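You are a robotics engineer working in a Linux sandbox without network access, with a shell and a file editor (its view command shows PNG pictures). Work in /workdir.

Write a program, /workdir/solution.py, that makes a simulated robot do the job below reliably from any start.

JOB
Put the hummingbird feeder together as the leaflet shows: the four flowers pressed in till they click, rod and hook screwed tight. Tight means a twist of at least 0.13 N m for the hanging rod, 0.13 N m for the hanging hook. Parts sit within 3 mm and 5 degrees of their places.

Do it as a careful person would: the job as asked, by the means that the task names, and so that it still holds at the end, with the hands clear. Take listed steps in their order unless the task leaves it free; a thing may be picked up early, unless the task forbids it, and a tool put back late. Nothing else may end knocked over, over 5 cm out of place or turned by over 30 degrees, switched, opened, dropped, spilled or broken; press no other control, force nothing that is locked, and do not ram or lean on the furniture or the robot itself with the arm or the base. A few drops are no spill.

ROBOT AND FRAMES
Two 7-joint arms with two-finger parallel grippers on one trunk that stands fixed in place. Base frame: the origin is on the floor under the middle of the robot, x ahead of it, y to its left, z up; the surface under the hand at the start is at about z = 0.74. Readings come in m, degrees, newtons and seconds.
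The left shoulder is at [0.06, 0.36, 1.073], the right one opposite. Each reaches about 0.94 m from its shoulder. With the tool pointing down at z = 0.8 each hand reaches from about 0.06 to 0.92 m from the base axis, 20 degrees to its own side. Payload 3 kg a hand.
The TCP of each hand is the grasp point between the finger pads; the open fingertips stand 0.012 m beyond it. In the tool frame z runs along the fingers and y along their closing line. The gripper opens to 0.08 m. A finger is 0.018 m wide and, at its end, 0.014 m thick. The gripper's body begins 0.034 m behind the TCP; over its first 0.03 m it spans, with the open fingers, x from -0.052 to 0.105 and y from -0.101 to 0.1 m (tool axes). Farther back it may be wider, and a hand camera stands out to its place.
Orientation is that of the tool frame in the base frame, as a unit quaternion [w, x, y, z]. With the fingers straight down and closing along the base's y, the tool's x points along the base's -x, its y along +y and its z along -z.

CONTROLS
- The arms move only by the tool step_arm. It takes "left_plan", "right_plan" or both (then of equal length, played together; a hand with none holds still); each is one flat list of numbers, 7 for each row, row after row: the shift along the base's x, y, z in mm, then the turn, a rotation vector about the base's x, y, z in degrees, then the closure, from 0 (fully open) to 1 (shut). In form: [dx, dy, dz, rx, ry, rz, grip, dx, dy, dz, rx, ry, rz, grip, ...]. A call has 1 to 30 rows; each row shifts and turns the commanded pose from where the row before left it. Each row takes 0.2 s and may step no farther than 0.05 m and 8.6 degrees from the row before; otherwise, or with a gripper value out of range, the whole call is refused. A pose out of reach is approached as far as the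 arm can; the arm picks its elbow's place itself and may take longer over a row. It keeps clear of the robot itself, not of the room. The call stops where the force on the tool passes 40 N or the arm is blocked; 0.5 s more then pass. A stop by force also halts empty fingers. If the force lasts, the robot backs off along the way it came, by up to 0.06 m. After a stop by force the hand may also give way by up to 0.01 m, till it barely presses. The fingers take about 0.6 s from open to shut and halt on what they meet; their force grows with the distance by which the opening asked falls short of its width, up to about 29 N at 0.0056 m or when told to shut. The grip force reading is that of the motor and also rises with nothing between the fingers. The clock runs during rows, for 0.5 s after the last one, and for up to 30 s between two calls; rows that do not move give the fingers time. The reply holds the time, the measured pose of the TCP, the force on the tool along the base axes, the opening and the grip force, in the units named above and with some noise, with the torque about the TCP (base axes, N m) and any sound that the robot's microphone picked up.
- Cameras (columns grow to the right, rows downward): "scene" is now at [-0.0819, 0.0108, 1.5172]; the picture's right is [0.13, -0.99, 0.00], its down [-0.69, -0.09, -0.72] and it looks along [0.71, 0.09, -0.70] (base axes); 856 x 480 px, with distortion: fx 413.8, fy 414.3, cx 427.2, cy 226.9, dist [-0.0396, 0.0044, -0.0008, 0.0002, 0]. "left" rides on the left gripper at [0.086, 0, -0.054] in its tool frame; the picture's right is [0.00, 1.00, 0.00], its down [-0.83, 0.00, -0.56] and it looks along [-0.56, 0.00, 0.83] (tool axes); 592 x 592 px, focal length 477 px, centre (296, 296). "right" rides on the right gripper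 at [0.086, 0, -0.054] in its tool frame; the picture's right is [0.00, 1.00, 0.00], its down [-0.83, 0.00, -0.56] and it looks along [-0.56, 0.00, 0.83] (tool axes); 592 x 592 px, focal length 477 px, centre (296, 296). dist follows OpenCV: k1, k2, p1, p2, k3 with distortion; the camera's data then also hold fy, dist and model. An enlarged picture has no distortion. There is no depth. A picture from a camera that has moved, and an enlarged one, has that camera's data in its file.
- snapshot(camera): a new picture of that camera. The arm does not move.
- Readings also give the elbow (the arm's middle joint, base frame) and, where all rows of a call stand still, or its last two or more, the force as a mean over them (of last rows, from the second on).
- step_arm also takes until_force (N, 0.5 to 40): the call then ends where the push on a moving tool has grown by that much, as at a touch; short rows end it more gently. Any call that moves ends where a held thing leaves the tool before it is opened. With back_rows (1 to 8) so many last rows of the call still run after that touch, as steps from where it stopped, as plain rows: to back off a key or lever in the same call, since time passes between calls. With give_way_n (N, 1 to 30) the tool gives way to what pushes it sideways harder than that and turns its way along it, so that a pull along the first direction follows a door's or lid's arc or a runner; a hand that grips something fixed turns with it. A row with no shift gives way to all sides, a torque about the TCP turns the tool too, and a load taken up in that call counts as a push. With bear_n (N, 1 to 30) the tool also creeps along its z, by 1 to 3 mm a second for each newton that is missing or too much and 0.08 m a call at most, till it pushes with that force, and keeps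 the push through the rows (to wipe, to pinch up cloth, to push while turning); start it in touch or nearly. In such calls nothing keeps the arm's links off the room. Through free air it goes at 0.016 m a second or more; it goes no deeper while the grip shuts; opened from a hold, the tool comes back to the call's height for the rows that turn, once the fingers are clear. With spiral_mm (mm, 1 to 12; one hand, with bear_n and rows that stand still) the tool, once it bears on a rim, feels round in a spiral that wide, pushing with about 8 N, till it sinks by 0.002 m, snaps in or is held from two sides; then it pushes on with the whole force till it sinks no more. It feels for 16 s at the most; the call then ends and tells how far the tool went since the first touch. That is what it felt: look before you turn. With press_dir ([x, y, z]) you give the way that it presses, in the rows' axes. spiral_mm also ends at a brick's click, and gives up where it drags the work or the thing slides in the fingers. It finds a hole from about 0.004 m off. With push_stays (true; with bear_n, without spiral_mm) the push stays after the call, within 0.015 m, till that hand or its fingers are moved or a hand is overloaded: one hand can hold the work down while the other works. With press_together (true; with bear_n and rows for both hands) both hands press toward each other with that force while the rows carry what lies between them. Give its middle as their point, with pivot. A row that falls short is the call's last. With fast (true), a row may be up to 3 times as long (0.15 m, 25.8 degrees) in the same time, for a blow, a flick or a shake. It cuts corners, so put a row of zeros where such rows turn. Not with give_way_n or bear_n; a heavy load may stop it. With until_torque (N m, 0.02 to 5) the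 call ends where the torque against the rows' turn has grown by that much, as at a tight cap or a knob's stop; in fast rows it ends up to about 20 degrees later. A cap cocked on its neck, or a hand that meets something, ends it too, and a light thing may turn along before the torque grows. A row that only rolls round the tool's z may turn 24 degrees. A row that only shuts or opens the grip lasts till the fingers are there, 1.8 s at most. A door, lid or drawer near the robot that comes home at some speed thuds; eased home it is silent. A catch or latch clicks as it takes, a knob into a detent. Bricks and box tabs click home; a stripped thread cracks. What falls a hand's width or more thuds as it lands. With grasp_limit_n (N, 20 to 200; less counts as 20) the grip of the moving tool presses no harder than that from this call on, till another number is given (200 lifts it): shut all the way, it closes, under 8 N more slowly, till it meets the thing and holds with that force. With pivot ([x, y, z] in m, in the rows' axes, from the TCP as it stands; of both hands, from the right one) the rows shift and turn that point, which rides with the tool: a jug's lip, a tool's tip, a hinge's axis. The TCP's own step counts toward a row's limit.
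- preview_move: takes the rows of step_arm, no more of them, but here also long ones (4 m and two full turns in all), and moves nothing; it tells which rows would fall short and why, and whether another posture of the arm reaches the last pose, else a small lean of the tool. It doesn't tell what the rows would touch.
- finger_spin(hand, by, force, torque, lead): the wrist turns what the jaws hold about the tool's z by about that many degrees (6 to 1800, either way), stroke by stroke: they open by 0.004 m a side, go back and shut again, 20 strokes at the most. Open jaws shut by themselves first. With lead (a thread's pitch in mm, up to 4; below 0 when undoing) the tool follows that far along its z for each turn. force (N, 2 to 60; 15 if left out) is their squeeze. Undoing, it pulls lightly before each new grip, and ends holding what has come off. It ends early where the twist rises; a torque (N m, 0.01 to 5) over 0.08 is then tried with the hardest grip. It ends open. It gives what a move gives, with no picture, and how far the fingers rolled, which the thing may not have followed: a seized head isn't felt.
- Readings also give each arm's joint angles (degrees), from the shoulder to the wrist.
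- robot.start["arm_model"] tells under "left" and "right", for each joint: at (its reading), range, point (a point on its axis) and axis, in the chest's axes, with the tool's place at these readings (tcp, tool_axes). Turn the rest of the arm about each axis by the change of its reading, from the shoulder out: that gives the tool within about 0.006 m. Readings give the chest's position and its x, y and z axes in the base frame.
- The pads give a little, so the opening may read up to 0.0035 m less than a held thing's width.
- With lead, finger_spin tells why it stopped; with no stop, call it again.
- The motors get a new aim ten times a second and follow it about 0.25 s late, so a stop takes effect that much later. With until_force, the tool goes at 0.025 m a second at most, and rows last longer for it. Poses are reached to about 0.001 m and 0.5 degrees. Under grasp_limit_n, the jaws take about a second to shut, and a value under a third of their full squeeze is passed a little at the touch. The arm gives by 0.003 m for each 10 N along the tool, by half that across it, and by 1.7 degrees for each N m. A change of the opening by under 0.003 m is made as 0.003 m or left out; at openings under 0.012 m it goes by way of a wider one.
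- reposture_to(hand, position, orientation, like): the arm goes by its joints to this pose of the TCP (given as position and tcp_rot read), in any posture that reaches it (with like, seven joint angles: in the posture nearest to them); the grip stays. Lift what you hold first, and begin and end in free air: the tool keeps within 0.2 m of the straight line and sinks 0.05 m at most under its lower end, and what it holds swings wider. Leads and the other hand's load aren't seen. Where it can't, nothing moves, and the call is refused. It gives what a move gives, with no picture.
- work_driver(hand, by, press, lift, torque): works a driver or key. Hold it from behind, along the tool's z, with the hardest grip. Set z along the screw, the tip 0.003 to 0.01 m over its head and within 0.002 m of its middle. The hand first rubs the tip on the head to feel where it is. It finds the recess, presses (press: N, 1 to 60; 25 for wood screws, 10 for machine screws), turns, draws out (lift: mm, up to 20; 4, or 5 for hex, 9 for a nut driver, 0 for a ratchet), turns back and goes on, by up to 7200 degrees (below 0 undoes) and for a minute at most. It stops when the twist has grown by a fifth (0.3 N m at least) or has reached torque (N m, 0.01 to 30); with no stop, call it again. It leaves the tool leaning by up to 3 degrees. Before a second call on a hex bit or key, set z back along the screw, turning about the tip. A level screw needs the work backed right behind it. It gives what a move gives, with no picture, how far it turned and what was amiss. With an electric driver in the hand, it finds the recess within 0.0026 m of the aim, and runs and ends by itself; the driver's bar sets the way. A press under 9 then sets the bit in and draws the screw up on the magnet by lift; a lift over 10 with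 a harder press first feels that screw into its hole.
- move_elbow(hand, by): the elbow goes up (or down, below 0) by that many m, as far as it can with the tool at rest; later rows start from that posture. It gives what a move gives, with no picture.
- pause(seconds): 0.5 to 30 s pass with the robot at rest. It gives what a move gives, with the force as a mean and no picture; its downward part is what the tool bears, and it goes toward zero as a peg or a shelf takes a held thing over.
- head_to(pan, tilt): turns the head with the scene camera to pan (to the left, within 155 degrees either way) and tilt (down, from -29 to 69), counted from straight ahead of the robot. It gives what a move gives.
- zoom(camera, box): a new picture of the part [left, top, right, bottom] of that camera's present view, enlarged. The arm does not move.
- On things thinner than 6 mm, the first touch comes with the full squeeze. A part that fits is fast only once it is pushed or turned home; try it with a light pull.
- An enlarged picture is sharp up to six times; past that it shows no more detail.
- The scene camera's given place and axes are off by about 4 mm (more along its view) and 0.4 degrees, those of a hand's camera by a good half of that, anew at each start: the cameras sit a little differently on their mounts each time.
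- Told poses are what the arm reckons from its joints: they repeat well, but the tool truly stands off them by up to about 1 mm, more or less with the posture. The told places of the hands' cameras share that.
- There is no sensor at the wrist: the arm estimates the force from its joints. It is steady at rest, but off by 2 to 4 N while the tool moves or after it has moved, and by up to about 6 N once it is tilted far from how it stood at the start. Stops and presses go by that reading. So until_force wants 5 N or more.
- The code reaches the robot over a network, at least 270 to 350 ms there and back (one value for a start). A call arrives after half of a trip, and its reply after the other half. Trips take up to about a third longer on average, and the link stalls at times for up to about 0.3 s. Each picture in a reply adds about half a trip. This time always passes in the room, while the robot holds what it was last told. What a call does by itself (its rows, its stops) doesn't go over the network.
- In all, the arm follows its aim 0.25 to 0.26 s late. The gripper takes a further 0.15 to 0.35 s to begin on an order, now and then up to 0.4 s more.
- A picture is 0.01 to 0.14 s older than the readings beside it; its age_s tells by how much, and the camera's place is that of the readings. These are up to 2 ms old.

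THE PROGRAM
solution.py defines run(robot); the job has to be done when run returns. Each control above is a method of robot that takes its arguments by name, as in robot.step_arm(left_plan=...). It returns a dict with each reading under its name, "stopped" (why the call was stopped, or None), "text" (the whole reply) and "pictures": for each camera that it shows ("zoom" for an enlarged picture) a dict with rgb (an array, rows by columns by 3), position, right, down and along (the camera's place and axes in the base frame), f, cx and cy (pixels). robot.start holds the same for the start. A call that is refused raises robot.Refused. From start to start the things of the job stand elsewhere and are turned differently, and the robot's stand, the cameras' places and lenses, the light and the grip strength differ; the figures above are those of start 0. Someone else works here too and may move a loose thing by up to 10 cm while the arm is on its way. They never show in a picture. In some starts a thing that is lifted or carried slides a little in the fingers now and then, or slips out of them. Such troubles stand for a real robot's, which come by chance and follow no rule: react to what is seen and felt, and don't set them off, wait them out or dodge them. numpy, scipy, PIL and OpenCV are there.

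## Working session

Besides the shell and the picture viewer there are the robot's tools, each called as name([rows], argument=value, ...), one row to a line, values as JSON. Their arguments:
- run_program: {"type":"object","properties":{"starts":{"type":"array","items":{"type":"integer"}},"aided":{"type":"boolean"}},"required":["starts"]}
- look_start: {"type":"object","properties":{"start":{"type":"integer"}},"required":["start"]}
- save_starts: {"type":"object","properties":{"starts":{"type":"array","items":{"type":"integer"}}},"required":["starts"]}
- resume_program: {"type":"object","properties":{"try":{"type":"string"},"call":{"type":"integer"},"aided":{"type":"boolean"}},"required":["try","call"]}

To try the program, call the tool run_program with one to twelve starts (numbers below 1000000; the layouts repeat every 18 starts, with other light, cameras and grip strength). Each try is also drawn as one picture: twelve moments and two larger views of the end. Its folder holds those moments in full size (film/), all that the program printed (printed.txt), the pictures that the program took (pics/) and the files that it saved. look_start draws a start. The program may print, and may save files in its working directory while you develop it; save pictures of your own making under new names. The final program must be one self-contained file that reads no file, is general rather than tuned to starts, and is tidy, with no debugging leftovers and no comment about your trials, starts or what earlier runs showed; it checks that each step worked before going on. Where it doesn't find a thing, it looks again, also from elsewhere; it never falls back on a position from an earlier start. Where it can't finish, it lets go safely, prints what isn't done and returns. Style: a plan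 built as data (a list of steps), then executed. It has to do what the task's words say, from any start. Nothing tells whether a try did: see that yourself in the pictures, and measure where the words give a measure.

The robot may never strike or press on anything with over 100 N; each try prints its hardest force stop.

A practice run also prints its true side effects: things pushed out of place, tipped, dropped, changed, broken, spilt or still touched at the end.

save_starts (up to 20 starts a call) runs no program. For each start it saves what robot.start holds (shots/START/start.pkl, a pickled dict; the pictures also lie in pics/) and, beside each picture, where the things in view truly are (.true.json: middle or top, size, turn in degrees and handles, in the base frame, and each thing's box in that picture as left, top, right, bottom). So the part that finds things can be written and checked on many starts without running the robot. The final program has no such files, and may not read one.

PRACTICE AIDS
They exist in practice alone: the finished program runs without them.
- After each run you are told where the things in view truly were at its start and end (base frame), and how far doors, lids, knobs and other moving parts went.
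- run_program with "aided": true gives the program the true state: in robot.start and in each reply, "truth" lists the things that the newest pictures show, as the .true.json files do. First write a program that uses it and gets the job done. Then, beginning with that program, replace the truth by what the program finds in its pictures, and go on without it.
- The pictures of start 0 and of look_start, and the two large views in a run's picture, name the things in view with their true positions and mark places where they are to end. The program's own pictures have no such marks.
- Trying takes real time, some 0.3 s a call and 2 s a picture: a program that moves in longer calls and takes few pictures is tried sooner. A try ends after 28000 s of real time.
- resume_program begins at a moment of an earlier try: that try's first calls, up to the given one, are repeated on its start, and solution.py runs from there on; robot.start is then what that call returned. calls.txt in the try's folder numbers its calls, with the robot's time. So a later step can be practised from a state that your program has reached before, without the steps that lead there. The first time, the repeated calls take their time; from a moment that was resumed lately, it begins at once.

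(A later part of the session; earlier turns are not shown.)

```bash
cd /workdir; ls; ls dev; grep -v "joints allow" runs/022_start1/printed.txt | cut -c1-220 | tail -60
```

```text
__pycache__
dev
m0.png
m1.png
m2.png
pics
runs
shots
solution.py
start0
v.png
v1.png
v2.png
v3.png
M.pkl
M2.pkl
ML.pkl
base.py
dims.py
dims2.py
dims3.py
dv.py
feat.py
kin.py
mk.sh
mont.py
p1_basics.py
p2_shapes.py
p3_vision.py
p4_arm.py
p5_hand.py
rect.py
t.py
x1.py
x10.py
x11.py
x12.py
x13.py
x2.py
x3.py
x4.py
x5.py
x6.py
x7.py
x8.py
x9.py
x_common.py
air (np.float64(0.064), np.float64(0.06), array([-0.01,  0.11,  0.01,  0.07,  0.13, -0.01,  0.06,  0.02,  0.2 , -0.05,  0.05,  0.13,  0.06,  0.06,  0.05,  0.15,  0.03,  0.01]), array([ 0.9, -1. , 11.5]))
8 (np.float64(0.123), np.float64(0.09), array([-0.06,  0.16,  0.14,  0.3 ,  0.2 ,  0.09,  0.23,  0.04,  0.16,  0.13, -0.02,  0.14,  0.12,  0.26,  0.03, -0.01,  0.11,  0.06]), array([2.5, 0.7, 7.6])) ([[0.591, 0.124, 0.85
18 (np.float64(0.245), np.float64(0.12), array([0.32, 0.17, 0.15, 0.24, 0.5 , 0.32, 0.3 , 0.19, 0.29, 0.11, 0.34, 0.33, 0.06, 0.22, 0.4 , 0.16, 0.15, 0.07]), array([ 1.6, -0.1, 18.6])) ([[0.592, 0.124, 0.856], [0.592, 0.
30 (np.float64(0.323), np.float64(0.07), array([0.24, 0.31, 0.36, 0.22, 0.27, 0.28, 0.38, 0.23, 0.38, 0.28, 0.23, 0.43, 0.31, 0.37, 0.38, 0.43, 0.34, 0.31]), array([ 1.3, -0.5, 30.1])) ([[0.593, 0.124, 0.856], [0.593, 0.
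spot 144.0
bear clock: 798.2 | position: [0.5527, 0.1514, 0.8071] | force: [-1.3, -1.4, -2.0] | wrist_torque: [-0.29, -0.04, 0.0] | opening: 0.0 | finger_force: 23.5 | the left forearm leant on something, up to 22 N | stops so far:
helper 20 (np.float64(0.116), np.float64(0.11), array([-0.08,  0.11,  0.01,  0.02, -0.06, -0.02,  0.18,  0.14,  0.04,  0.19,  0.12,  0.34,  0.14,  0.27,  0.14,  0.01]), array([-3. , -1.9,  0.2])) ([[0.593, 0.122, 0.857],
helper 200 (np.float64(0.119), np.float64(0.1), array([ 0.01,  0.1 ,  0.  ,  0.11,  0.1 ,  0.04,  0.16,  0.13,  0.1 , -0.02, -0.02,  0.31,  0.11,  0.22,  0.29,  0.02]), array([ 0.7, -0.2,  2.1])) ([[0.593, 0.122, 0.857],
0.889 1 ['right hand would fall short: row 3, 4, 5, 6, 7, 8, 9, 10, 11, 12, 13, 14 (row 3: the arm would meet the other arm; short by 0.0 m and 8.0 degrees; no clear posture reaches the last pose from here; it does with 
0.889 -1 ['right hand would fall short: row 7, 8, 9, 10, 11, 12, 13, 14 (row 7: the arm would meet the other arm; short by 0.0 m and 8.0 degrees; no clear posture reaches the last pose from here; it does with the tool tu
0.965 1 ['right hand would fall short: row 4, 5, 6, 7, 8, 9, 10, 11, 12, 13, 14 (row 4: the arm would meet the other arm; short by 0.0 m and 7.0 degrees; no clear posture reaches the last pose from here; it does with the
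0.965 -1 ['right hand would fall short: row 6, 7, 8, 9, 10, 11, 12, 13, 14 (row 6: the arm would meet the other arm; short by 0.0 m and 8.0 degrees; no clear posture reaches the last pose from here)'] ['right hand would 
```

```bash
cd /workdir/dev; cat p1_basics.py p2_shapes.py p3_vision.py
```

```text
"""Assembles the hummingbird feeder: dish, cover, four flowers, rod, ant moat, hook."""
from collections import namedtuple

import cv2
import numpy as np
from scipy.spatial import cKDTree
from scipy.spatial.transform import Rotation as Rot

MM = 0.001
TABLE = 0.74
HANDS = ("left", "right")
X, Y, UP = np.eye(3)
DOWN = np.diag([-1., 1., -1.])


class Trouble(Exception):
    """A step did not work out."""


# ---------------------------------------------------------------- poses

def unit(v):
    return v / (np.linalg.norm(v, axis=-1, keepdims=True) + 1e-12)


def norm(v):
    return np.linalg.norm(v, axis=-1)


def turn(axis, degrees):
    return Rot.from_rotvec(np.multiply.outer(np.radians(degrees), axis)).as_matrix()


def angle(a, b):
    return np.degrees(np.arccos(np.clip(np.sum(unit(a) * unit(b), -1), -1, 1)))


def swing(a, b):
    """The shortest turn that brings direction a onto b."""
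    axis = np.cross(a, b)
    return turn(unit(axis if norm(axis) > 1e-9 else np.cross(a, [.6, .8, .01])), angle(a, b))


def pose(p=(0, 0, 0), R=np.eye(3)):
    p, R = np.asarray(p, float), np.asarray(R, float)
    T = np.zeros(np.broadcast_shapes(p.shape[:-1], R.shape[:-2]) + (4, 4))
    T[..., :3, :3], T[..., :3, 3], T[..., 3, 3] = R, p, 1
    return T


def place(T):
    return T[..., :3, 3]


def axes(T):
    return T[..., :3, :3]


def axis(T):
    return T[..., :3, 2]


def inverse(T):
    return np.linalg.inv(T)


def carry(T, points):
    """Points given in the frame T, in the frame that T is given in."""
    points = np.asarray(points, float)
    if points.ndim == 1:
        return axes(T) @ points + place(T)
    return points @ np.swapaxes(axes(T), -1, -2) + place(T)[..., None, :]


def shifted(T, by):
    return pose(place(T) + by, axes(T))


def turned(T, R, about):
    return pose(about + (R @ (place(T) - about)[..., None])[..., 0], R @ axes(T))


def difference(a, b):
    """The shift (m) and the turn (rotation vector, degrees) from pose a to pose b."""
    return place(b) - place(a), Rot.from_matrix(axes(b) @ axes(a).T).as_rotvec(degrees=True)


def skew(v):
    v = np.asarray(v, float)
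    k = np.zeros(v.shape[:-1] + (3, 3))
    k[..., 0, 1], k[..., 0, 2], k[..., 1, 2] = -v[..., 2], v[..., 1], -v[..., 0]
    return k - np.swapaxes(k, -1, -2)


# ---------------------------------------------------------------- the parts, in mm, each on its own axis

def circle(radius, z, centre=(0, 0), n=32):
    a = np.linspace(0, 2 * np.pi, n, endpoint=False)
    return np.c_[centre[0] + radius * np.cos(a), centre[1] + radius * np.sin(a), np.full(n, float(z))]


def lathe(*profile, centre=(0, 0), n=32):
    """A convex body of revolution from (radius, height) pairs."""
    return np.vstack([circle(r, z, centre, n) for r, z in profile])


def wire(path, radius):
    """Convex pieces of a round wire along a path."""
    path = np.asarray(path, float)
    along = unit(np.gradient(path, axis=0))
    rings = [p + circle(radius, 0, n=10) @ swing(UP, t).T for p, t in zip(path, along)]
    return [np.vstack(pair) for pair in zip(rings, rings[1:])]


def around(points, count):
    return [np.asarray(points, float) @ turn(UP, a).T for a in np.arange(count) * 360 / count]


def hole(radius, z, centre=(0, 0)):
    """The rim of a dark hole as a mark: points, outward directions, the way they face, feature."""
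    return circle(radius, z, centre, 40), circle(1, 0, n=40), UP, "dark"


def line(start, end, outward, feature):
    return np.linspace(start, end, 24), np.tile(outward, (24, 1)), None, feature


class Shape:
    """Convex pieces that make up the outline, plus marks: further edges at which a feature drops."""

    def __init__(self, name, colour, repeat, pieces, marks=()):
        self.name, self.colour, self.repeat = name, colour, repeat
        self.pieces = [np.asarray(p, float) * MM for p in pieces]
        self.marks = [(points * MM, *rest) for points, *rest in marks]
        corners = np.vstack(self.pieces or [mark[0] for mark in self.marks])
        self.height = corners[:, 2].max()
        self.middle = UP * self.height / 2
        self.radius = norm(corners - self.middle).max()
        self.corners = corners


def flower_shape(k=(7.8, 8.7, 12.8, 8, 4.3, 23, 9.6, 1.3, 1.0)):
    petal, out, top, knob, stem, high, low, c1, c2 = k
    petal = np.vstack([circle(petal, top, (out, 0), 20), circle(2, low + .3, (6, 0), 8)])
    return Shape("flower", "yellow", 60, [lathe((knob, low), (knob, high - c1), (knob - c1, high)),
                                          lathe((stem - c2, 0), (stem, 1.5), (stem, low)), *around(petal, 6)])


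def rod_shape(k=(11, 2.7, 6.4, 6, 14.5, 19, 2.85, 10.45, 76, 94, 129)):
    foot, z1, neck, z2, z3, z4, r, knurl, k0, k1, top = k
    return Shape("rod", "yellow", 0, [lathe((foot, 0), (foot, z1), (neck, z2)), lathe((neck, z2), (neck, z3), (r, z4)),
                                      lathe((r, z4), (r, top - 1.2), (2, top)),
                                      lathe((knurl - 1, k0), (knurl, k0 + 1), (knurl, k1 - 1), (knurl - 1, k1))])


def hook_shape(k=(10.9, 14.3, 18, 2, 24.2, 15, 43, 40, -50.6)):
    nut, z1, z2, r, z3, R, zc, tip, a0 = k
    a = np.radians(np.linspace(a0, 172, 11))
    loop = np.c_[R * np.cos(a), 0 * a, zc + R * np.sin(a)]
    path = [(0, 0, z2), (0, 0, z3), *loop, (loop[-1, 0], 0, tip)]
    return Shape("hook", "yellow", 360, [lathe((nut - 1, 0), (nut, 1), (nut, z1 - 1), (nut - 1, z1), (2.5, z2)), *wire(path, r)])


def moat_shape(k=(25, 20, 3, 21, 6.5, 25)):
    r, foot, z1, z2, tube, top = k
    return Shape("moat", "red", 0, [lathe((foot, 0), (r, z1), (r, z2), n=48), lathe((tube, 0), (tube, top))])


def cover_shape(k=(78, 7.5, 93, 17, 2.45, 14.5, 24, 51.9, 10.1, 4.55, 7.3, 7.1)):
    disc, z1, ring, zr, wr, hub, top, pr, pz, ph, hh, zs = k
    perch = circle(ring, zr, n=48)
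    spokes = around(wire([(74, 0, zs), (ring, 0, zr)], 1.8)[0] @ turn(UP, 45).T, 4)
    holes = [hole(hh, top), *(hole(ph, pz, c) for c in around((pr, 0, 0), 4))]
    return Shape("cover", "red", 90, [lathe((disc, 0), (disc, z1), (hub, 14), n=64), lathe((hub, 12), (hub, top - 1), (hub - 1, top)),
                                      *wire(np.vstack([perch, perch[:1]]), wr), *spokes], holes)


def dish_shape(k=(74.1, 34, 55, 6.75, 54, 3, 64, 71, 14)):
    rim, zr, foot, post, zp, stud, top, r2, z2 = k
    return Shape("dish", "pale", 0, [lathe((foot, 0), (r2, z2), (rim, zr), n=64), lathe((post, 0), (post, zp - 2), (post - 2, zp))])


def stud_shape(k=(2.9, 54, 64)):
    r, z0, z1 = k
    return Shape("stud", "yellow", 0, [lathe((r, z0), (r, z1 - 1.2), (r - 1, z1))])


def pads_shape(opening, k=(7.5, 9.85, -9, -5.65, 8.6, 9.17, 14, 8.1)):
    x1, z1, x2, z2, x3, y3, y4, y5 = k
    marks = []
    for side in (-1, 1):
        def at(x, y, z):
            return x, side * (opening / MM / 2 + y), z
        marks += [line(at(x1, 2, z1), at(x1, 8, z1), UP, "pad"), line(at(x2, 2, z2), at(x2, 6, z2), -X, "pad"),
                  line(at(x3, y3, -4), at(x3, y3, 8), side * Y, "dark"), line(at(7, y5, z2), at(-7, y5, z2), side * Y, "dark")]
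    return Shape("pads", None, 360, [], marks)


FLOWER, ROD, HOOK, MOAT, COVER, DISH, STUD = flower_shape(), rod_shape(), hook_shape(), moat_shape(), cover_shape(), dish_shape(), stud_shape()


# ---------------------------------------------------------------- pictures and model fitting

class View:
    """A picture, the pose of its camera (right, down, along) and the boxes that screen things from it."""

    def __init__(self, picture, camera, screens=()):
        self.camera = camera
        self.eye = place(self.camera)
        self.rgb, self.f = picture["rgb"], picture["f"]
        self.centre = np.array([picture["cx"], picture["cy"]]) - 0.5
        self.size = np.array(self.rgb.shape[1::-1])
        self.screens = list(screens)
        self.features = {}

    def depth(self, points):
        return (points - self.eye) @ axis(self.camera)

    def project(self, points):
        local = (points - self.eye) @ axes(self.camera)
        return self.centre + self.f * local[..., :2] / np.maximum(local[..., 2:], 0.01)

    def rays(self, uv):
        flat = (np.asarray(uv, float) - self.centre) / self.f
        return np.concatenate([flat, np.ones_like(flat[..., :1])], -1) @ axes(self.camera).T

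    def at_height(self, uv, z):
        rays = self.rays(uv)
        return self.eye + rays * (z - self.eye[2]) / np.minimum(rays[..., 2:], -0.02)

    def inside(self, uv, margin=2):
        return np.all((uv >= margin) & (uv <= self.size - 1 - margin), -1)

    def hidden(self, points):
        """Which points lie behind one of the boxes that screen this view."""
        hidden = np.zeros(len(points), bool)
        for frame, half in self.screens:
            start = carry(inverse(frame), self.eye)
            way = (points - self.eye) @ axes(frame)
            way[np.abs(way) < 1e-9] = 1e-9
            a, b = (-half - start) / way, (half - start) / way
            enter, leave = np.minimum(a, b).max(1), np.maximum(a, b).min(1)
            hidden |= (enter < leave) & (enter > 0) & (enter < 1)
        return hidden

    def feature(self, name):
        """A picture in which the named colour is high; about 1 on a part and 0 on the table."""
        if name not in self.features:
            r, g, b = cv2.split(cv2.GaussianBlur(self.rgb.astype(np.float32), (0, 0), 0.8))
            if name == "yellow":
                value = (np.minimum(r, g) - b) / np.sqrt(g + b + 30) / 2.5 - 0.8
            elif name == "red":
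                value = (r - 2 * g + b) / np.sqrt(r + g + 30) / 5 - 0.25
            elif name == "pale":
                value = np.log((b + 10) / (r + 10)) / 0.4 + np.log(b + 10) / 1.5
            elif name == "pad":
                value = np.log(b + 10) - 1.7 * np.log(r + 10)
            else:
                value = np.log(r + g + b + 15) * (-1 if name == "dark" else 1)
            self.features[name] = value
        return self.features[name]

    def sample(self, name, uv):
        uv = uv.astype(np.float32)
        return cv2.remap(self.feature(name), uv[..., 0], uv[..., 1], cv2.INTER_LINEAR, borderMode=cv2.BORDER_REPLICATE)


def silhouette(shape, T, view):
    """The mask that a shape covers, and the hull of each piece (corners in space, corners in the picture)."""
    mask, hulls = np.zeros(view.size[::-1], np.uint8), []
    for piece in shape.pieces:
        points = carry(T, piece)
        uv = np.clip(view.project(points), -9000, 9000)
        order = cv2.convexHull(uv.astype(np.float32), returnPoints=False)[:, 0]
        cv2.fillConvexPoly(mask, np.round(uv[order] * 16).astype(np.int32), 1, cv2.LINE_8, 4)
        hulls.append((points[order], uv[order]))
    return mask, hulls


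def along_loop(points, uv, spacing):
    """Evenly spaced points of a closed convex line, with their outward normals in the picture."""
    steps = np.roll(uv, -1, 0) - uv
    lengths = norm(steps) + 1e-9
    ends = np.cumsum(lengths)
    at = np.arange(spacing / 2, ends[-1], max(spacing, ends[-1] / 600))
    i = np.searchsorted(ends, at)
    share = ((at - ends[i]) / lengths[i] + 1)[:, None]
    normals = unit(steps[i][:, ::-1] * [1, -1])
    normals *= np.sign(np.sum(normals * (uv[i] - uv.mean(0))))
    return points[i] + share * (np.roll(points, -1, 0) - points)[i], normals


def edges(shape, T, view):
    """The visible edges of a shape as (points, normals, feature)."""
    groups = []
    if shape.pieces:
        mask, hulls = silhouette(shape, T, view)
        spacing = np.clip(np.sqrt(mask.sum()) / 40, 2, 7)
        points, normals = map(np.vstack, zip(*(along_loop(*hull, spacing) for hull in hulls)))
        beyond = np.clip(np.round(view.project(points) + 2 * normals).astype(int), 0, view.size - 1)
        free = mask[beyond[:, 1], beyond[:, 0]] == 0
        groups.append((points[free], normals[free], shape.colour))
    for points, outward, facing, feature in shape.marks:
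        points = carry(T, points)
        if facing is None or unit(view.eye - points[0]) @ axes(T) @ facing > 0.3:
            uv = view.project(points)
            normals = unit(np.gradient(uv, axis=0)[:, ::-1] * [1, -1])
            out = view.project(points + outward @ axes(T).T * MM) - uv
            groups.append((points, normals * np.sign(np.sum(normals * out, 1, keepdims=True)), feature))
    for points, normals, feature in groups:
        keep = view.inside(view.project(points), 3) & ~view.hidden(points)
        if keep.any():
            yield points[keep], normals[keep], feature


def find_edges(view, feature, uv, normals, reach):
    """How far along each normal the feature drops (pixels), and how clearly."""
    step = max(0.7, reach / 10)
    at = np.arange(-14, 15) * step
    values = view.sample(feature, uv[:, None] + at[:, None] * normals[:, None])
    if feature in ("yellow", "red"):
        values = np.tanh(1.5 * (values - 0.4)) / 1.5
    kernel = np.array([.25, .4, .35, 0, -.35, -.4, -.25])
    drop = np.lib.stride_tricks.sliding_window_view(values, 7, axis=1) @ kernel
    at = at[3:-3]
    best = np.argmax((drop * np.exp(-0.5 * (at / (9 * step)) ** 2))[:, 1:-1], 1) + 1
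    rows = np.arange(len(uv))
    a, b, c = drop[rows, best - 1], drop[rows, best], drop[rows, best + 1]
    fraction = np.clip((a - c) / (2 * np.minimum(a - 2 * b + c, -1e-6)), -1, 1)
    return at[best] + fraction * step, np.clip((b - 0.06) / 0.2, 0, 1)


def match(shape, T, view, reach):
    """Edge points of the shape, the direction in space that each one measures, its miss (m), its clearness."""
    found = []
    for points, normals, feature in edges(shape, T, view):
        uv, scale = view.project(points), view.depth(points) / view.f
        offset, clear = find_edges(view, feature, uv, normals, reach / scale.mean())
        slope = np.sum(normals * (uv - view.centre), 1) / view.f
        found.append((points, np.c_[normals, -slope] @ axes(view.camera).T, offset * scale, clear))
    return [np.concatenate(column) for column in zip(*found)]


Fit = namedtuple("Fit", "pose score")
FREE = (10, 10, 10, 30, 30, 30)
STANDING = (10, 10, 2, 0.3, 0.3, 30)


def fit(shape, start, views, doubt=FREE, frame=np.eye(3), reaches=(4, 3, 2, 1.5, 1, 0.7, 0.7)):
    """Refines a pose on the edges in the views. `doubt` (mm, degrees, along `frame`) ties it to the start.

    The score is the share of the outline that lies on a clear edge, in the worst view.
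    """
    T, score = start, 0.
    basis = np.kron(np.eye(2), frame)
    tie = basis @ np.diag(1 / np.r_[np.array(doubt[:3]) * MM, np.radians(doubt[3:])] ** 2) @ basis.T
    for reach in np.array(reaches) * MM:
        middle = carry(T, shape.middle)
        back = np.r_[carry(start, shape.middle) - middle, np.radians(difference(T, start)[1])]
        H, g, scores = tie.copy(), tie @ back, []
        for view in views:
            found = match(shape, T, view, reach)
            if not found or len(found[0]) < 12:
                continue
            points, way, miss, clear = found
            pixel = view.depth(middle) / view.f
            weight = clear / (1 + (miss / max(0.35 * reach, pixel)) ** 2) ** 2
            J = np.c_[way, np.cross(points - middle, way)]
            weight *= 40 / len(miss) / max(0.15 * MM, 0.15 * reach, pixel) ** 2
            H += J.T @ (J * weight[:, None])
            g += J.T @ (miss * weight)
            scores.append(np.mean(clear * (np.abs(miss) < max(0.45 * MM, 1.3 * pixel))))
        if not scores:
            return Fit(T, 0.)
        step = np.linalg.solve(H, g)
        T = shifted(turned(T, Rot.from_rotvec(step[3:]).as_matrix(), middle), step[:3])
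        score = min(scores)
    return Fit(T, score)
```

```bash
cd /workdir/dev; cat p4_arm.py p5_hand.py x_common.py mk.sh dv.py mont.py
```

```text
# ---------------------------------------------------------------- arms

class Arm:
    """Kinematics of one arm, for whole batches of postures (degrees)."""
    EASY = np.array([0., 15., 0., 110., 0., 65., -45.])

    def __init__(self, model, chest):
        self.at = np.array(model["at"], float)
        self.low, self.high = np.array(model["range"], float).T
        self.points = np.array(model["point"], float) + chest
        axes = np.array(model["axis"], float)
        self.axes = axes / np.linalg.norm(axes, axis=1, keepdims=True)
        self.tcp = np.array(model["tcp"], float) + chest
        self.tool = Rot.from_matrix(np.array(model["tool_axes"], float).T).as_matrix()
        self.shoulder = self.points[0]

    def forward(self, q):
        """Tool place, tool axes, and a point and the axis of every joint."""
        angles = np.radians(np.atleast_2d(q) - self.at)
        n = len(angles)
        R, t = np.tile(np.eye(3), (n, 1, 1)), np.zeros((n, 3))
        points, axes = np.zeros((n, 7, 3)), np.zeros((n, 7, 3))
        for j in range(7):
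            points[:, j], axes[:, j] = R @ self.points[j] + t, R @ self.axes[j]
            k, a = skew(self.axes[j]), angles[:, j, None, None]
            R = R @ (np.eye(3) + np.sin(a) * k + (1 - np.cos(a)) * (k @ k))
            t = points[:, j] - R @ self.points[j]
        return R @ self.tcp + t, R @ self.tool, points, axes

    def solve(self, p, R, seed, rounds=50):
        """Postures near the seeds that reach the poses, and whether they do."""
        p, R = np.reshape(p, (-1, 3)), np.reshape(R, (-1, 3, 3))
        q = np.array(np.broadcast_to(seed, (len(p), 7)), float)
        weight = np.array([1, 1, 1, .3, .3, .3])
        for i in range(rounds + 1):
            p0, R0, points, axes = self.forward(q)
            turn = Rot.from_matrix(R @ R0.transpose(0, 2, 1)).as_rotvec()
            error = np.hstack([p - p0, turn]) * weight
            if i == rounds:
                break
            J = np.concatenate([np.cross(axes, p0[:, None] - points), axes], 2)
            J = J.transpose(0, 2, 1) * weight[:, None]
            inverse = J.transpose(0, 2, 1) @ np.linalg.inv(J @ J.transpose(0, 2, 1) + 2e-4 * np.eye(6))
            step = np.degrees(inverse @ error[..., None])[..., 0]
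            if i < rounds - 8:
                wish = (self.EASY - q) * [.02, 0, .08, 0, .05, 0, 0]
                wish += 0.5 * (np.clip(q, self.low + 25, self.high - 25) - q)
                step += wish - (inverse @ (J @ wish[..., None]))[..., 0]
            step *= np.minimum(1, 15 / (np.abs(step).max(1, keepdims=True) + 1e-9))
            q = np.clip(q + step, self.low + 1, self.high - 1)
        return q, np.linalg.norm(error, axis=1) < 1.5e-3

    def posture(self, p, R):
        """An elbow-up posture for every pose, and its room to the joint limits (degrees; below 0: none)."""
        p, R = np.reshape(p, (-1, 3)), np.reshape(R, (-1, 3, 3))
        best, room = np.zeros((len(p), 7)), np.full(len(p), -1.)
        for last in (-45., -150., 60.):
            todo = np.flatnonzero(room < 20)
            if not len(todo):
                break
            seed = self.EASY.copy()
            seed[6] = last
            q, ok = self.solve(p[todo], R[todo], seed)
            new = np.where(ok, self.room(q), -1.)
            better = new > room[todo]
            best[todo[better]], room[todo[better]] = q[better], new[better]
        return best, room

    def room(self, q):
        gaps = np.minimum(q - self.low, self.high - q)
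        gaps[..., 3] = np.minimum(gaps[..., 3], q[..., 3] - 30)
        return gaps.min(-1)


CAMERA = pose([0.086, 0, -0.054], turn(Y, -34.32) @ turn(UP, 90))
FOCAL, PIXELS = 476.7, 592
STILL = (np.zeros(3), np.zeros(3))


def box(x, y, z):
    """Centre and half size of a box given by its spans in mm."""
    spans = np.array([x, y, z], float) * MM
    return spans.mean(1), np.abs(spans[:, 1] - spans[:, 0]) / 2


def gripper_boxes(opening):
    """The gripper in its tool frame: two pads, two shanks, body, camera and wrist."""
    w = opening / MM / 2
    return [*(box((-9, 9), (s * w, s * (w + 14)), (-6, 12)) for s in (-1, 1)),
            *(box((-11, 11), (s * (w + 7), s * (w + 26)), (-34, -6)) for s in (-1, 1)),
            box((-23, 23), (-103, 103), (-60, -34)), box((-33, 33), (-105, 105), (-110, -55)),
            box((-53, -25), (-19, 19), (-86, -45)), box((70, 110), (-17, 17), (-84, -44)),
            box((25, 80), (-8, 8), (-105, -68)), box((-48, 48), (-48, 48), (-250, -100)),
            box((-48, 48), (-95, 95), (-160, -105))]


class Hand:
    """One arm with its gripper and camera."""

    def __init__(self, link, name):
        self.link, self.name = link, name
        self.arm = Arm(link.state["arm_model"][name], np.array(link.state["chest position"]))
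        self.mount = CAMERA
        self.aim = self.pose
        self.closure = 1 - min(self.opening, 0.08) / 0.08

    def read(self, what):
        return np.array(self.link.state[f"{self.name}_{what}"], float)

    @property
    def pose(self):
        w, *xyz = self.read("tcp_rot")
        return pose(self.read("position"), Rot.from_quat([*xyz, w]).as_matrix())

    @property
    def opening(self):
        return float(self.read("opening"))

    def rows(self, rows, **options):
        """Plays rows of (shift in m, turn in degrees) with the grip as it is."""
        plan = [float(v) for shift, spin in rows for v in (*(np.asarray(shift) / MM), *spin, self.closure)]
        reply = self.link.call("step_arm", **{f"{self.name}_plan": plan}, **options)
        for shift, spin in rows:
            self.aim = pose(place(self.aim) + shift, Rot.from_rotvec(spin, degrees=True).as_matrix() @ axes(self.aim))
        shift, spin = difference(self.pose, self.aim)
        astray = rows[-1] is STILL and (norm(shift) > (3 + 0.6 * norm(self.read("force"))) * MM or norm(spin) > 3)
        if reply["stopped"] or astray or "bear_n" in options or "give_way_n" in options:
            self.aim = self.pose
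        return reply

    def step(self, shift, spin=(0, 0, 0), pace=0.03, **options):
        """A straight move; `pace` is the longest row."""
        count = int(max(1, np.ceil(norm(shift) / pace), np.ceil(norm(spin) / 7)))
        rows = [(np.divide(shift, count), np.divide(spin, count))] * count + [STILL] * 2
        for first in range(0, len(rows), 30):
            reply = self.rows(rows[first:first + 30], **options)
            if reply["stopped"]:
                break
        return reply

    def move(self, T, **options):
        return self.step(*difference(self.aim, T), **options)

    def settle(self, T):
        """Moves to a pose in free air and trims what is left."""
        self.move(T)
        shift, spin = difference(self.pose, T)
        if 0.3 * MM < norm(shift) < 1.5 * MM:
            self.step(shift)

    def jaws(self, opening, force=200):
        self.closure = float(np.clip(1 - opening / 0.08, 0, 1))
        return self.rows([STILL], grasp_limit_n=force)

    def repose(self, T, q):
        x, y, z, w = Rot.from_matrix(axes(T)).as_quat()
        reply = self.link.call("reposture_to", hand=self.name, position=place(T).tolist(),
                               orientation=[float(v) for v in (w, x, y, z)], like=[float(v) for v in q])
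        self.aim = self.pose
        return reply

    def screens(self):
        return [(self.pose @ pose(centre), half + 0.5 * MM) for centre, half in gripper_boxes(self.opening)[:4]]

    def look(self, centre=None, radius=None, screens=()):
        """A picture; with a centre, enlarged to show that much around it."""
        camera = self.pose @ self.mount
        if centre is None:
            picture = self.link.call("snapshot", camera=self.name)["pictures"][self.name]
        else:
            local = carry(inverse(camera), centre)
            half = np.clip(FOCAL * radius * norm(local) / local[2] ** 2, 50, PIXELS / 2)
            middle = np.clip(PIXELS / 2 + FOCAL * local[:2] / local[2], half, PIXELS - half)
            corners = [int(round(v)) for v in (*(middle - half), *(middle + half))]
            picture = self.link.call("zoom", camera=self.name, box=corners)["pictures"]["zoom"]
        return View(picture, camera, self.screens() + list(screens))

    def calibrate(self):
        """Finds how the camera sits on the gripper from the edges of the finger pads."""
        self.mount = CAMERA
        view, pads = self.look(), pads_shape(self.opening)
        view.screens = []
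        starts = [shifted(self.pose, axes(view.camera) @ way * 4 * MM) for way in (0 * X, X, -X, Y, -Y)]
        best = max((fit(pads, T, [view], (5, 5, 5, .3, .3, .3)) for T in starts), key=lambda f: f.score)
        self.mount = inverse(best.pose) @ view.camera
        return best.score


class Link:
    """The robot and its latest readings."""

    def __init__(self, robot):
        self.robot, self.state = robot, dict(robot.start)

    def call(self, control, **arguments):
        try:
            reply = getattr(self.robot, control)(**arguments)
        except self.robot.Refused as refusal:
            raise Trouble(f"{control} was refused: {refusal}") from refusal
        self.state.update(reply)
        return reply


import pickle
np.set_printoptions(precision=4,suppress=True,linewidth=160)
def brief(r,h):
    keep=[l for l in r['text'].split('\n') if not l.startswith(('left','right','chest','head')) or l.startswith(tuple(h+'_'+k for k in('pos','force','wrist','open','finger')))]
    return ' | '.join(keep).replace(h+'_','')
NS=[0]
def keep(view,name,items=()):
    NS[0]+=1
    pickle.dump(dict(pic=dict(rgb=view.rgb,f=view.f,cx=view.centre[0]+.5,cy=view.centre[1]+.5),camera=view.camera,screens=view.screens,items=[(s.name,T) for s,T in items]),open(f'k{NS[0]:03d}_{name}.pkl','wb'))
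    im=view.rgb[:,:,::-1].copy()
    for shape,T in items:
        for pts,n,ft in edges(shape,T,view):
            for u in view.project(pts): cv2.circle(im,tuple(np.round(u*16).astype(int)),12,(255,255,0),-1,cv2.LINE_AA,4)
    cv2.imwrite(f'k{NS[0]:03d}_{name}.png',im)
def setup(robot):
    L=Link(robot); H={h:Hand(L,h) for h in HANDS}
    return L,H['left'],H['right']
def truth(L,name): return [t for t in L.state['truth'] if name in t['name']]
def goto(h,T):
    q,room=h.arm.posture(place(T),axes(T)); assert room[0]>0,('unreachable',place(T)); h.repose(T,q[0])
def see(h,shape,T,name,doubt=FREE,radius=None,**kw):
    v=h.look(carry(T,shape.middle),radius or shape.radius*1.3+0.004); f=fit(shape,T,[v],doubt,**kw); keep(v,name,[(shape,f.pose)])
    print(name,place(f.pose),axis(f.pose),round(f.score,2)); return f.pose
def down(yaw=0,tilt=0): return turn(UP,yaw)@turn(Y,-tilt)@DOWN
def save(L,l,r,name,**kw):
    pickle.dump(dict(model=L.state['arm_model'],mounts=(l.mount,r.mount),aims=(l.aim,r.aim),closures=(l.closure,r.closure),**kw),open(name+'.pkl','wb'))
    print('SAVED',name,'clock',L.state['clock'])
def restore(robot,f):
    S=pickle.load(open(f,'rb')); L=Link(robot); L.state['arm_model']=S['model']; L.call('pause',seconds=.5)
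    l,r=[Hand(L,h) for h in HANDS]; l.mount,r.mount=S['mounts']; l.closure,r.closure=S['closures']; l.aim,r.aim=S['aims']
    return L,l,r,S
def tr(L,name):
    L.call('snapshot',camera='scene'); L.call('pause',seconds=.5); return truth(L,name)
def P(tag,rep,h): print(tag,brief(rep,h.name))
#!/bin/bash
cd /workdir; cat dev/p[1-5]_*.py dev/x_common.py "$@" > solution.py; python3 -m py_compile solution.py
import sys,pickle,glob,os
sys.path.insert(0,'/workdir/dev')
for f in sorted(glob.glob('/workdir/dev/p[1-8]_*.py')): exec(compile(open(f).read(),f,'exec'))
from mont import mont
np.set_printoptions(precision=4,suppress=True,linewidth=160)
def load(f): return pickle.load(open(f,'rb'))
def draw(view,items,crop=None):
    im=(255*(view.rgb[:,:,::-1]/255.)**0.8).astype(np.uint8).copy()
    for shape,T in items:
        for pts,n,ft in edges(shape,T,view):
            for u in view.project(pts): cv2.circle(im,tuple(np.round(u*16).astype(int)),12,(255,255,0),-1,cv2.LINE_AA,4)
    return im
import sys,cv2,numpy as np,os
def mont(files,out='/workdir/v.png',cols=3,size=592,flip=True):
    ims=[]
    for f in files:
        im=cv2.imread(f) if isinstance(f,str) else f
        if flip: im=im[::-1,::-1].copy()
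        s=size/max(im.shape[:2]); im=cv2.resize(im,None,fx=s,fy=s,interpolation=cv2.INTER_AREA)
        c=np.zeros((size,size,3),np.uint8); c[:im.shape[0],:im.shape[1]]=im[:size,:size]
        if isinstance(f,str): cv2.putText(c,os.path.basename(f)[:-4],(5,18),0,0.55,(0,255,0),1)
        ims.append(c)
    while len(ims)%cols: ims.append(np.zeros_like(ims[0]))
    cv2.imwrite(out,np.vstack([np.hstack(ims[i:i+cols]) for i in range(0,len(ims),cols)]))
if __name__=='__main__':
    mont(sys.argv[4:],cols=int(sys.argv[1]),size=int(sys.argv[2]),flip=sys.argv[3]=='1')
```

```bash
cd /workdir; ls shots/0 shots/0/pics; python3 - <<'E'
import cv2,numpy as np,glob
ims=[cv2.imread(glob.glob(f'shots/{s}/pics/*scene.png')[0])[90:400,150:750] for s in (2,3,5,8,11,16)]
cv2.imwrite('v.png',np.vstack([np.hstack(ims[i:i+3]) for i in (0,3)]))
E
cat dev/x12.py; grep -v "joints allow" runs/022_start1/printed.txt | cut -c200-520 | sed -n 2,4p
```

```text
shots/0:
pics
start.pkl

shots/0/pics:
000_left.json
000_left.png
000_left.true.json
000_right.json
000_right.png
000_right.true.json
000_scene.json
000_scene.png
000_scene.true.json
def shot(h,name):
    v=h.look(); pickle.dump(dict(rgb=v.rgb,f=v.f,cx=v.centre[0]+.5,cy=v.centre[1]+.5,tool=h.pose,mount=h.mount,opening=h.opening,hand=h.name,truth=h.link.state['truth']),open(f'{name}.pkl','wb'))
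def run(robot):
    L,l,r=setup(robot)
    print(l.calibrate(),r.calibrate())
    for h in (l,r): shot(h,'pads_'+h.name)
    r.move(pose([.45,-.42,1.0],DOWN))
    t=truth(L,'cover')[0] if truth(L,'cover') else tr(L,'cover')[0]
    l.jaws(.06)
    for _ in range(4):
        C=pose(t['centre'][:2]+[TABLE],turn(UP,t['yaw']))
        l.move(pose(place(C)+[0,0,.12],DOWN)); C=see(l,COVER,C,'cover',STANDING)
        t=tr(L,'cover')[0]
        if norm(place(C)[:2]-t['centre'][:2])>.003: continue
        G=pose(place(C)+[0,0,.0265],DOWN); l.move(shifted(G,UP*.02)); l.move(G,until_force=8)
        l.jaws(0); l.step(UP*.085)
        if l.opening>.01: break
        l.jaws(.06); t=tr(L,'cover')[0]
    W=np.array([.57,.16,TABLE]); l.move(pose(W+[0,0,.11],DOWN)); l.move(pose(W+[0,0,.033],DOWN)); l.step(-UP*.012,until_force=6); l.jaws(.08); l.step(UP*.05)
    for h,yaws in ((l,(-150,-60,30,100)),(r,(-60,30,120,200))):
        for yaw in yaws:
            for z in (.06,.13):
                T=pose(W+[0,0,z],down(yaw))
                if z==.06 and yaw==yaws[0]: goto(h,shifted(T,UP*.08))
                h.move(T); shot(h,f'cal_{h.name}_{yaw}_{z}')
        h.step(UP*.08); goto(h,pose([.45,.45 if h is l else -.42,1.0],DOWN))
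    # how close may the hands work
    for az,tilt in ((128,42),(100,42),(160,42),(128,35)):
        s,co=np.sin(np.radians(tilt)),np.cos(np.radians(tilt)); o=turn(UP,az)@X; z=-s*o-co*UP; x=co*o-s*UP; R=np.c_[x,np.cross(z,x),z]
        T=pose([*(W+o*.048)[:2],.792],R); print('helper',az,tilt,l.arm.posture(place(T),R))
        goto(l,shifted(T,o*.05+UP*.1)); l.move(T)
        for zz in (.889,.965):
            goto(r,pose([*W[:2],zz+.05],down(az))); r.move(pose([*W[:2],zz],down(az))); print(zz,'at',place(r.pose),r.read('joint angles'))
            for sg in (1,-1):
                rep=L.call('preview_move',right_plan=[0,0,0,0,0,sg*8.,0]*14); print(sg,[x[:330] for x in rep['text'].split('\n') if not x.startswith(('left_','right_','chest','head','clock'))],[k for k in rep if k not in robot.start])
        r.step(UP*.06); r.move(pose([.5,-.1,1.02],down(az))); l.step(o*.05+UP*.1)
([[0.591, 0.124, 0.856], [0.591, 0.124, 0.772]], 291.0)
4, 0.856], [0.592, 0.124, 0.772]], 287.0)
4, 0.856], [0.593, 0.124, 0.772]], 281.0)
```

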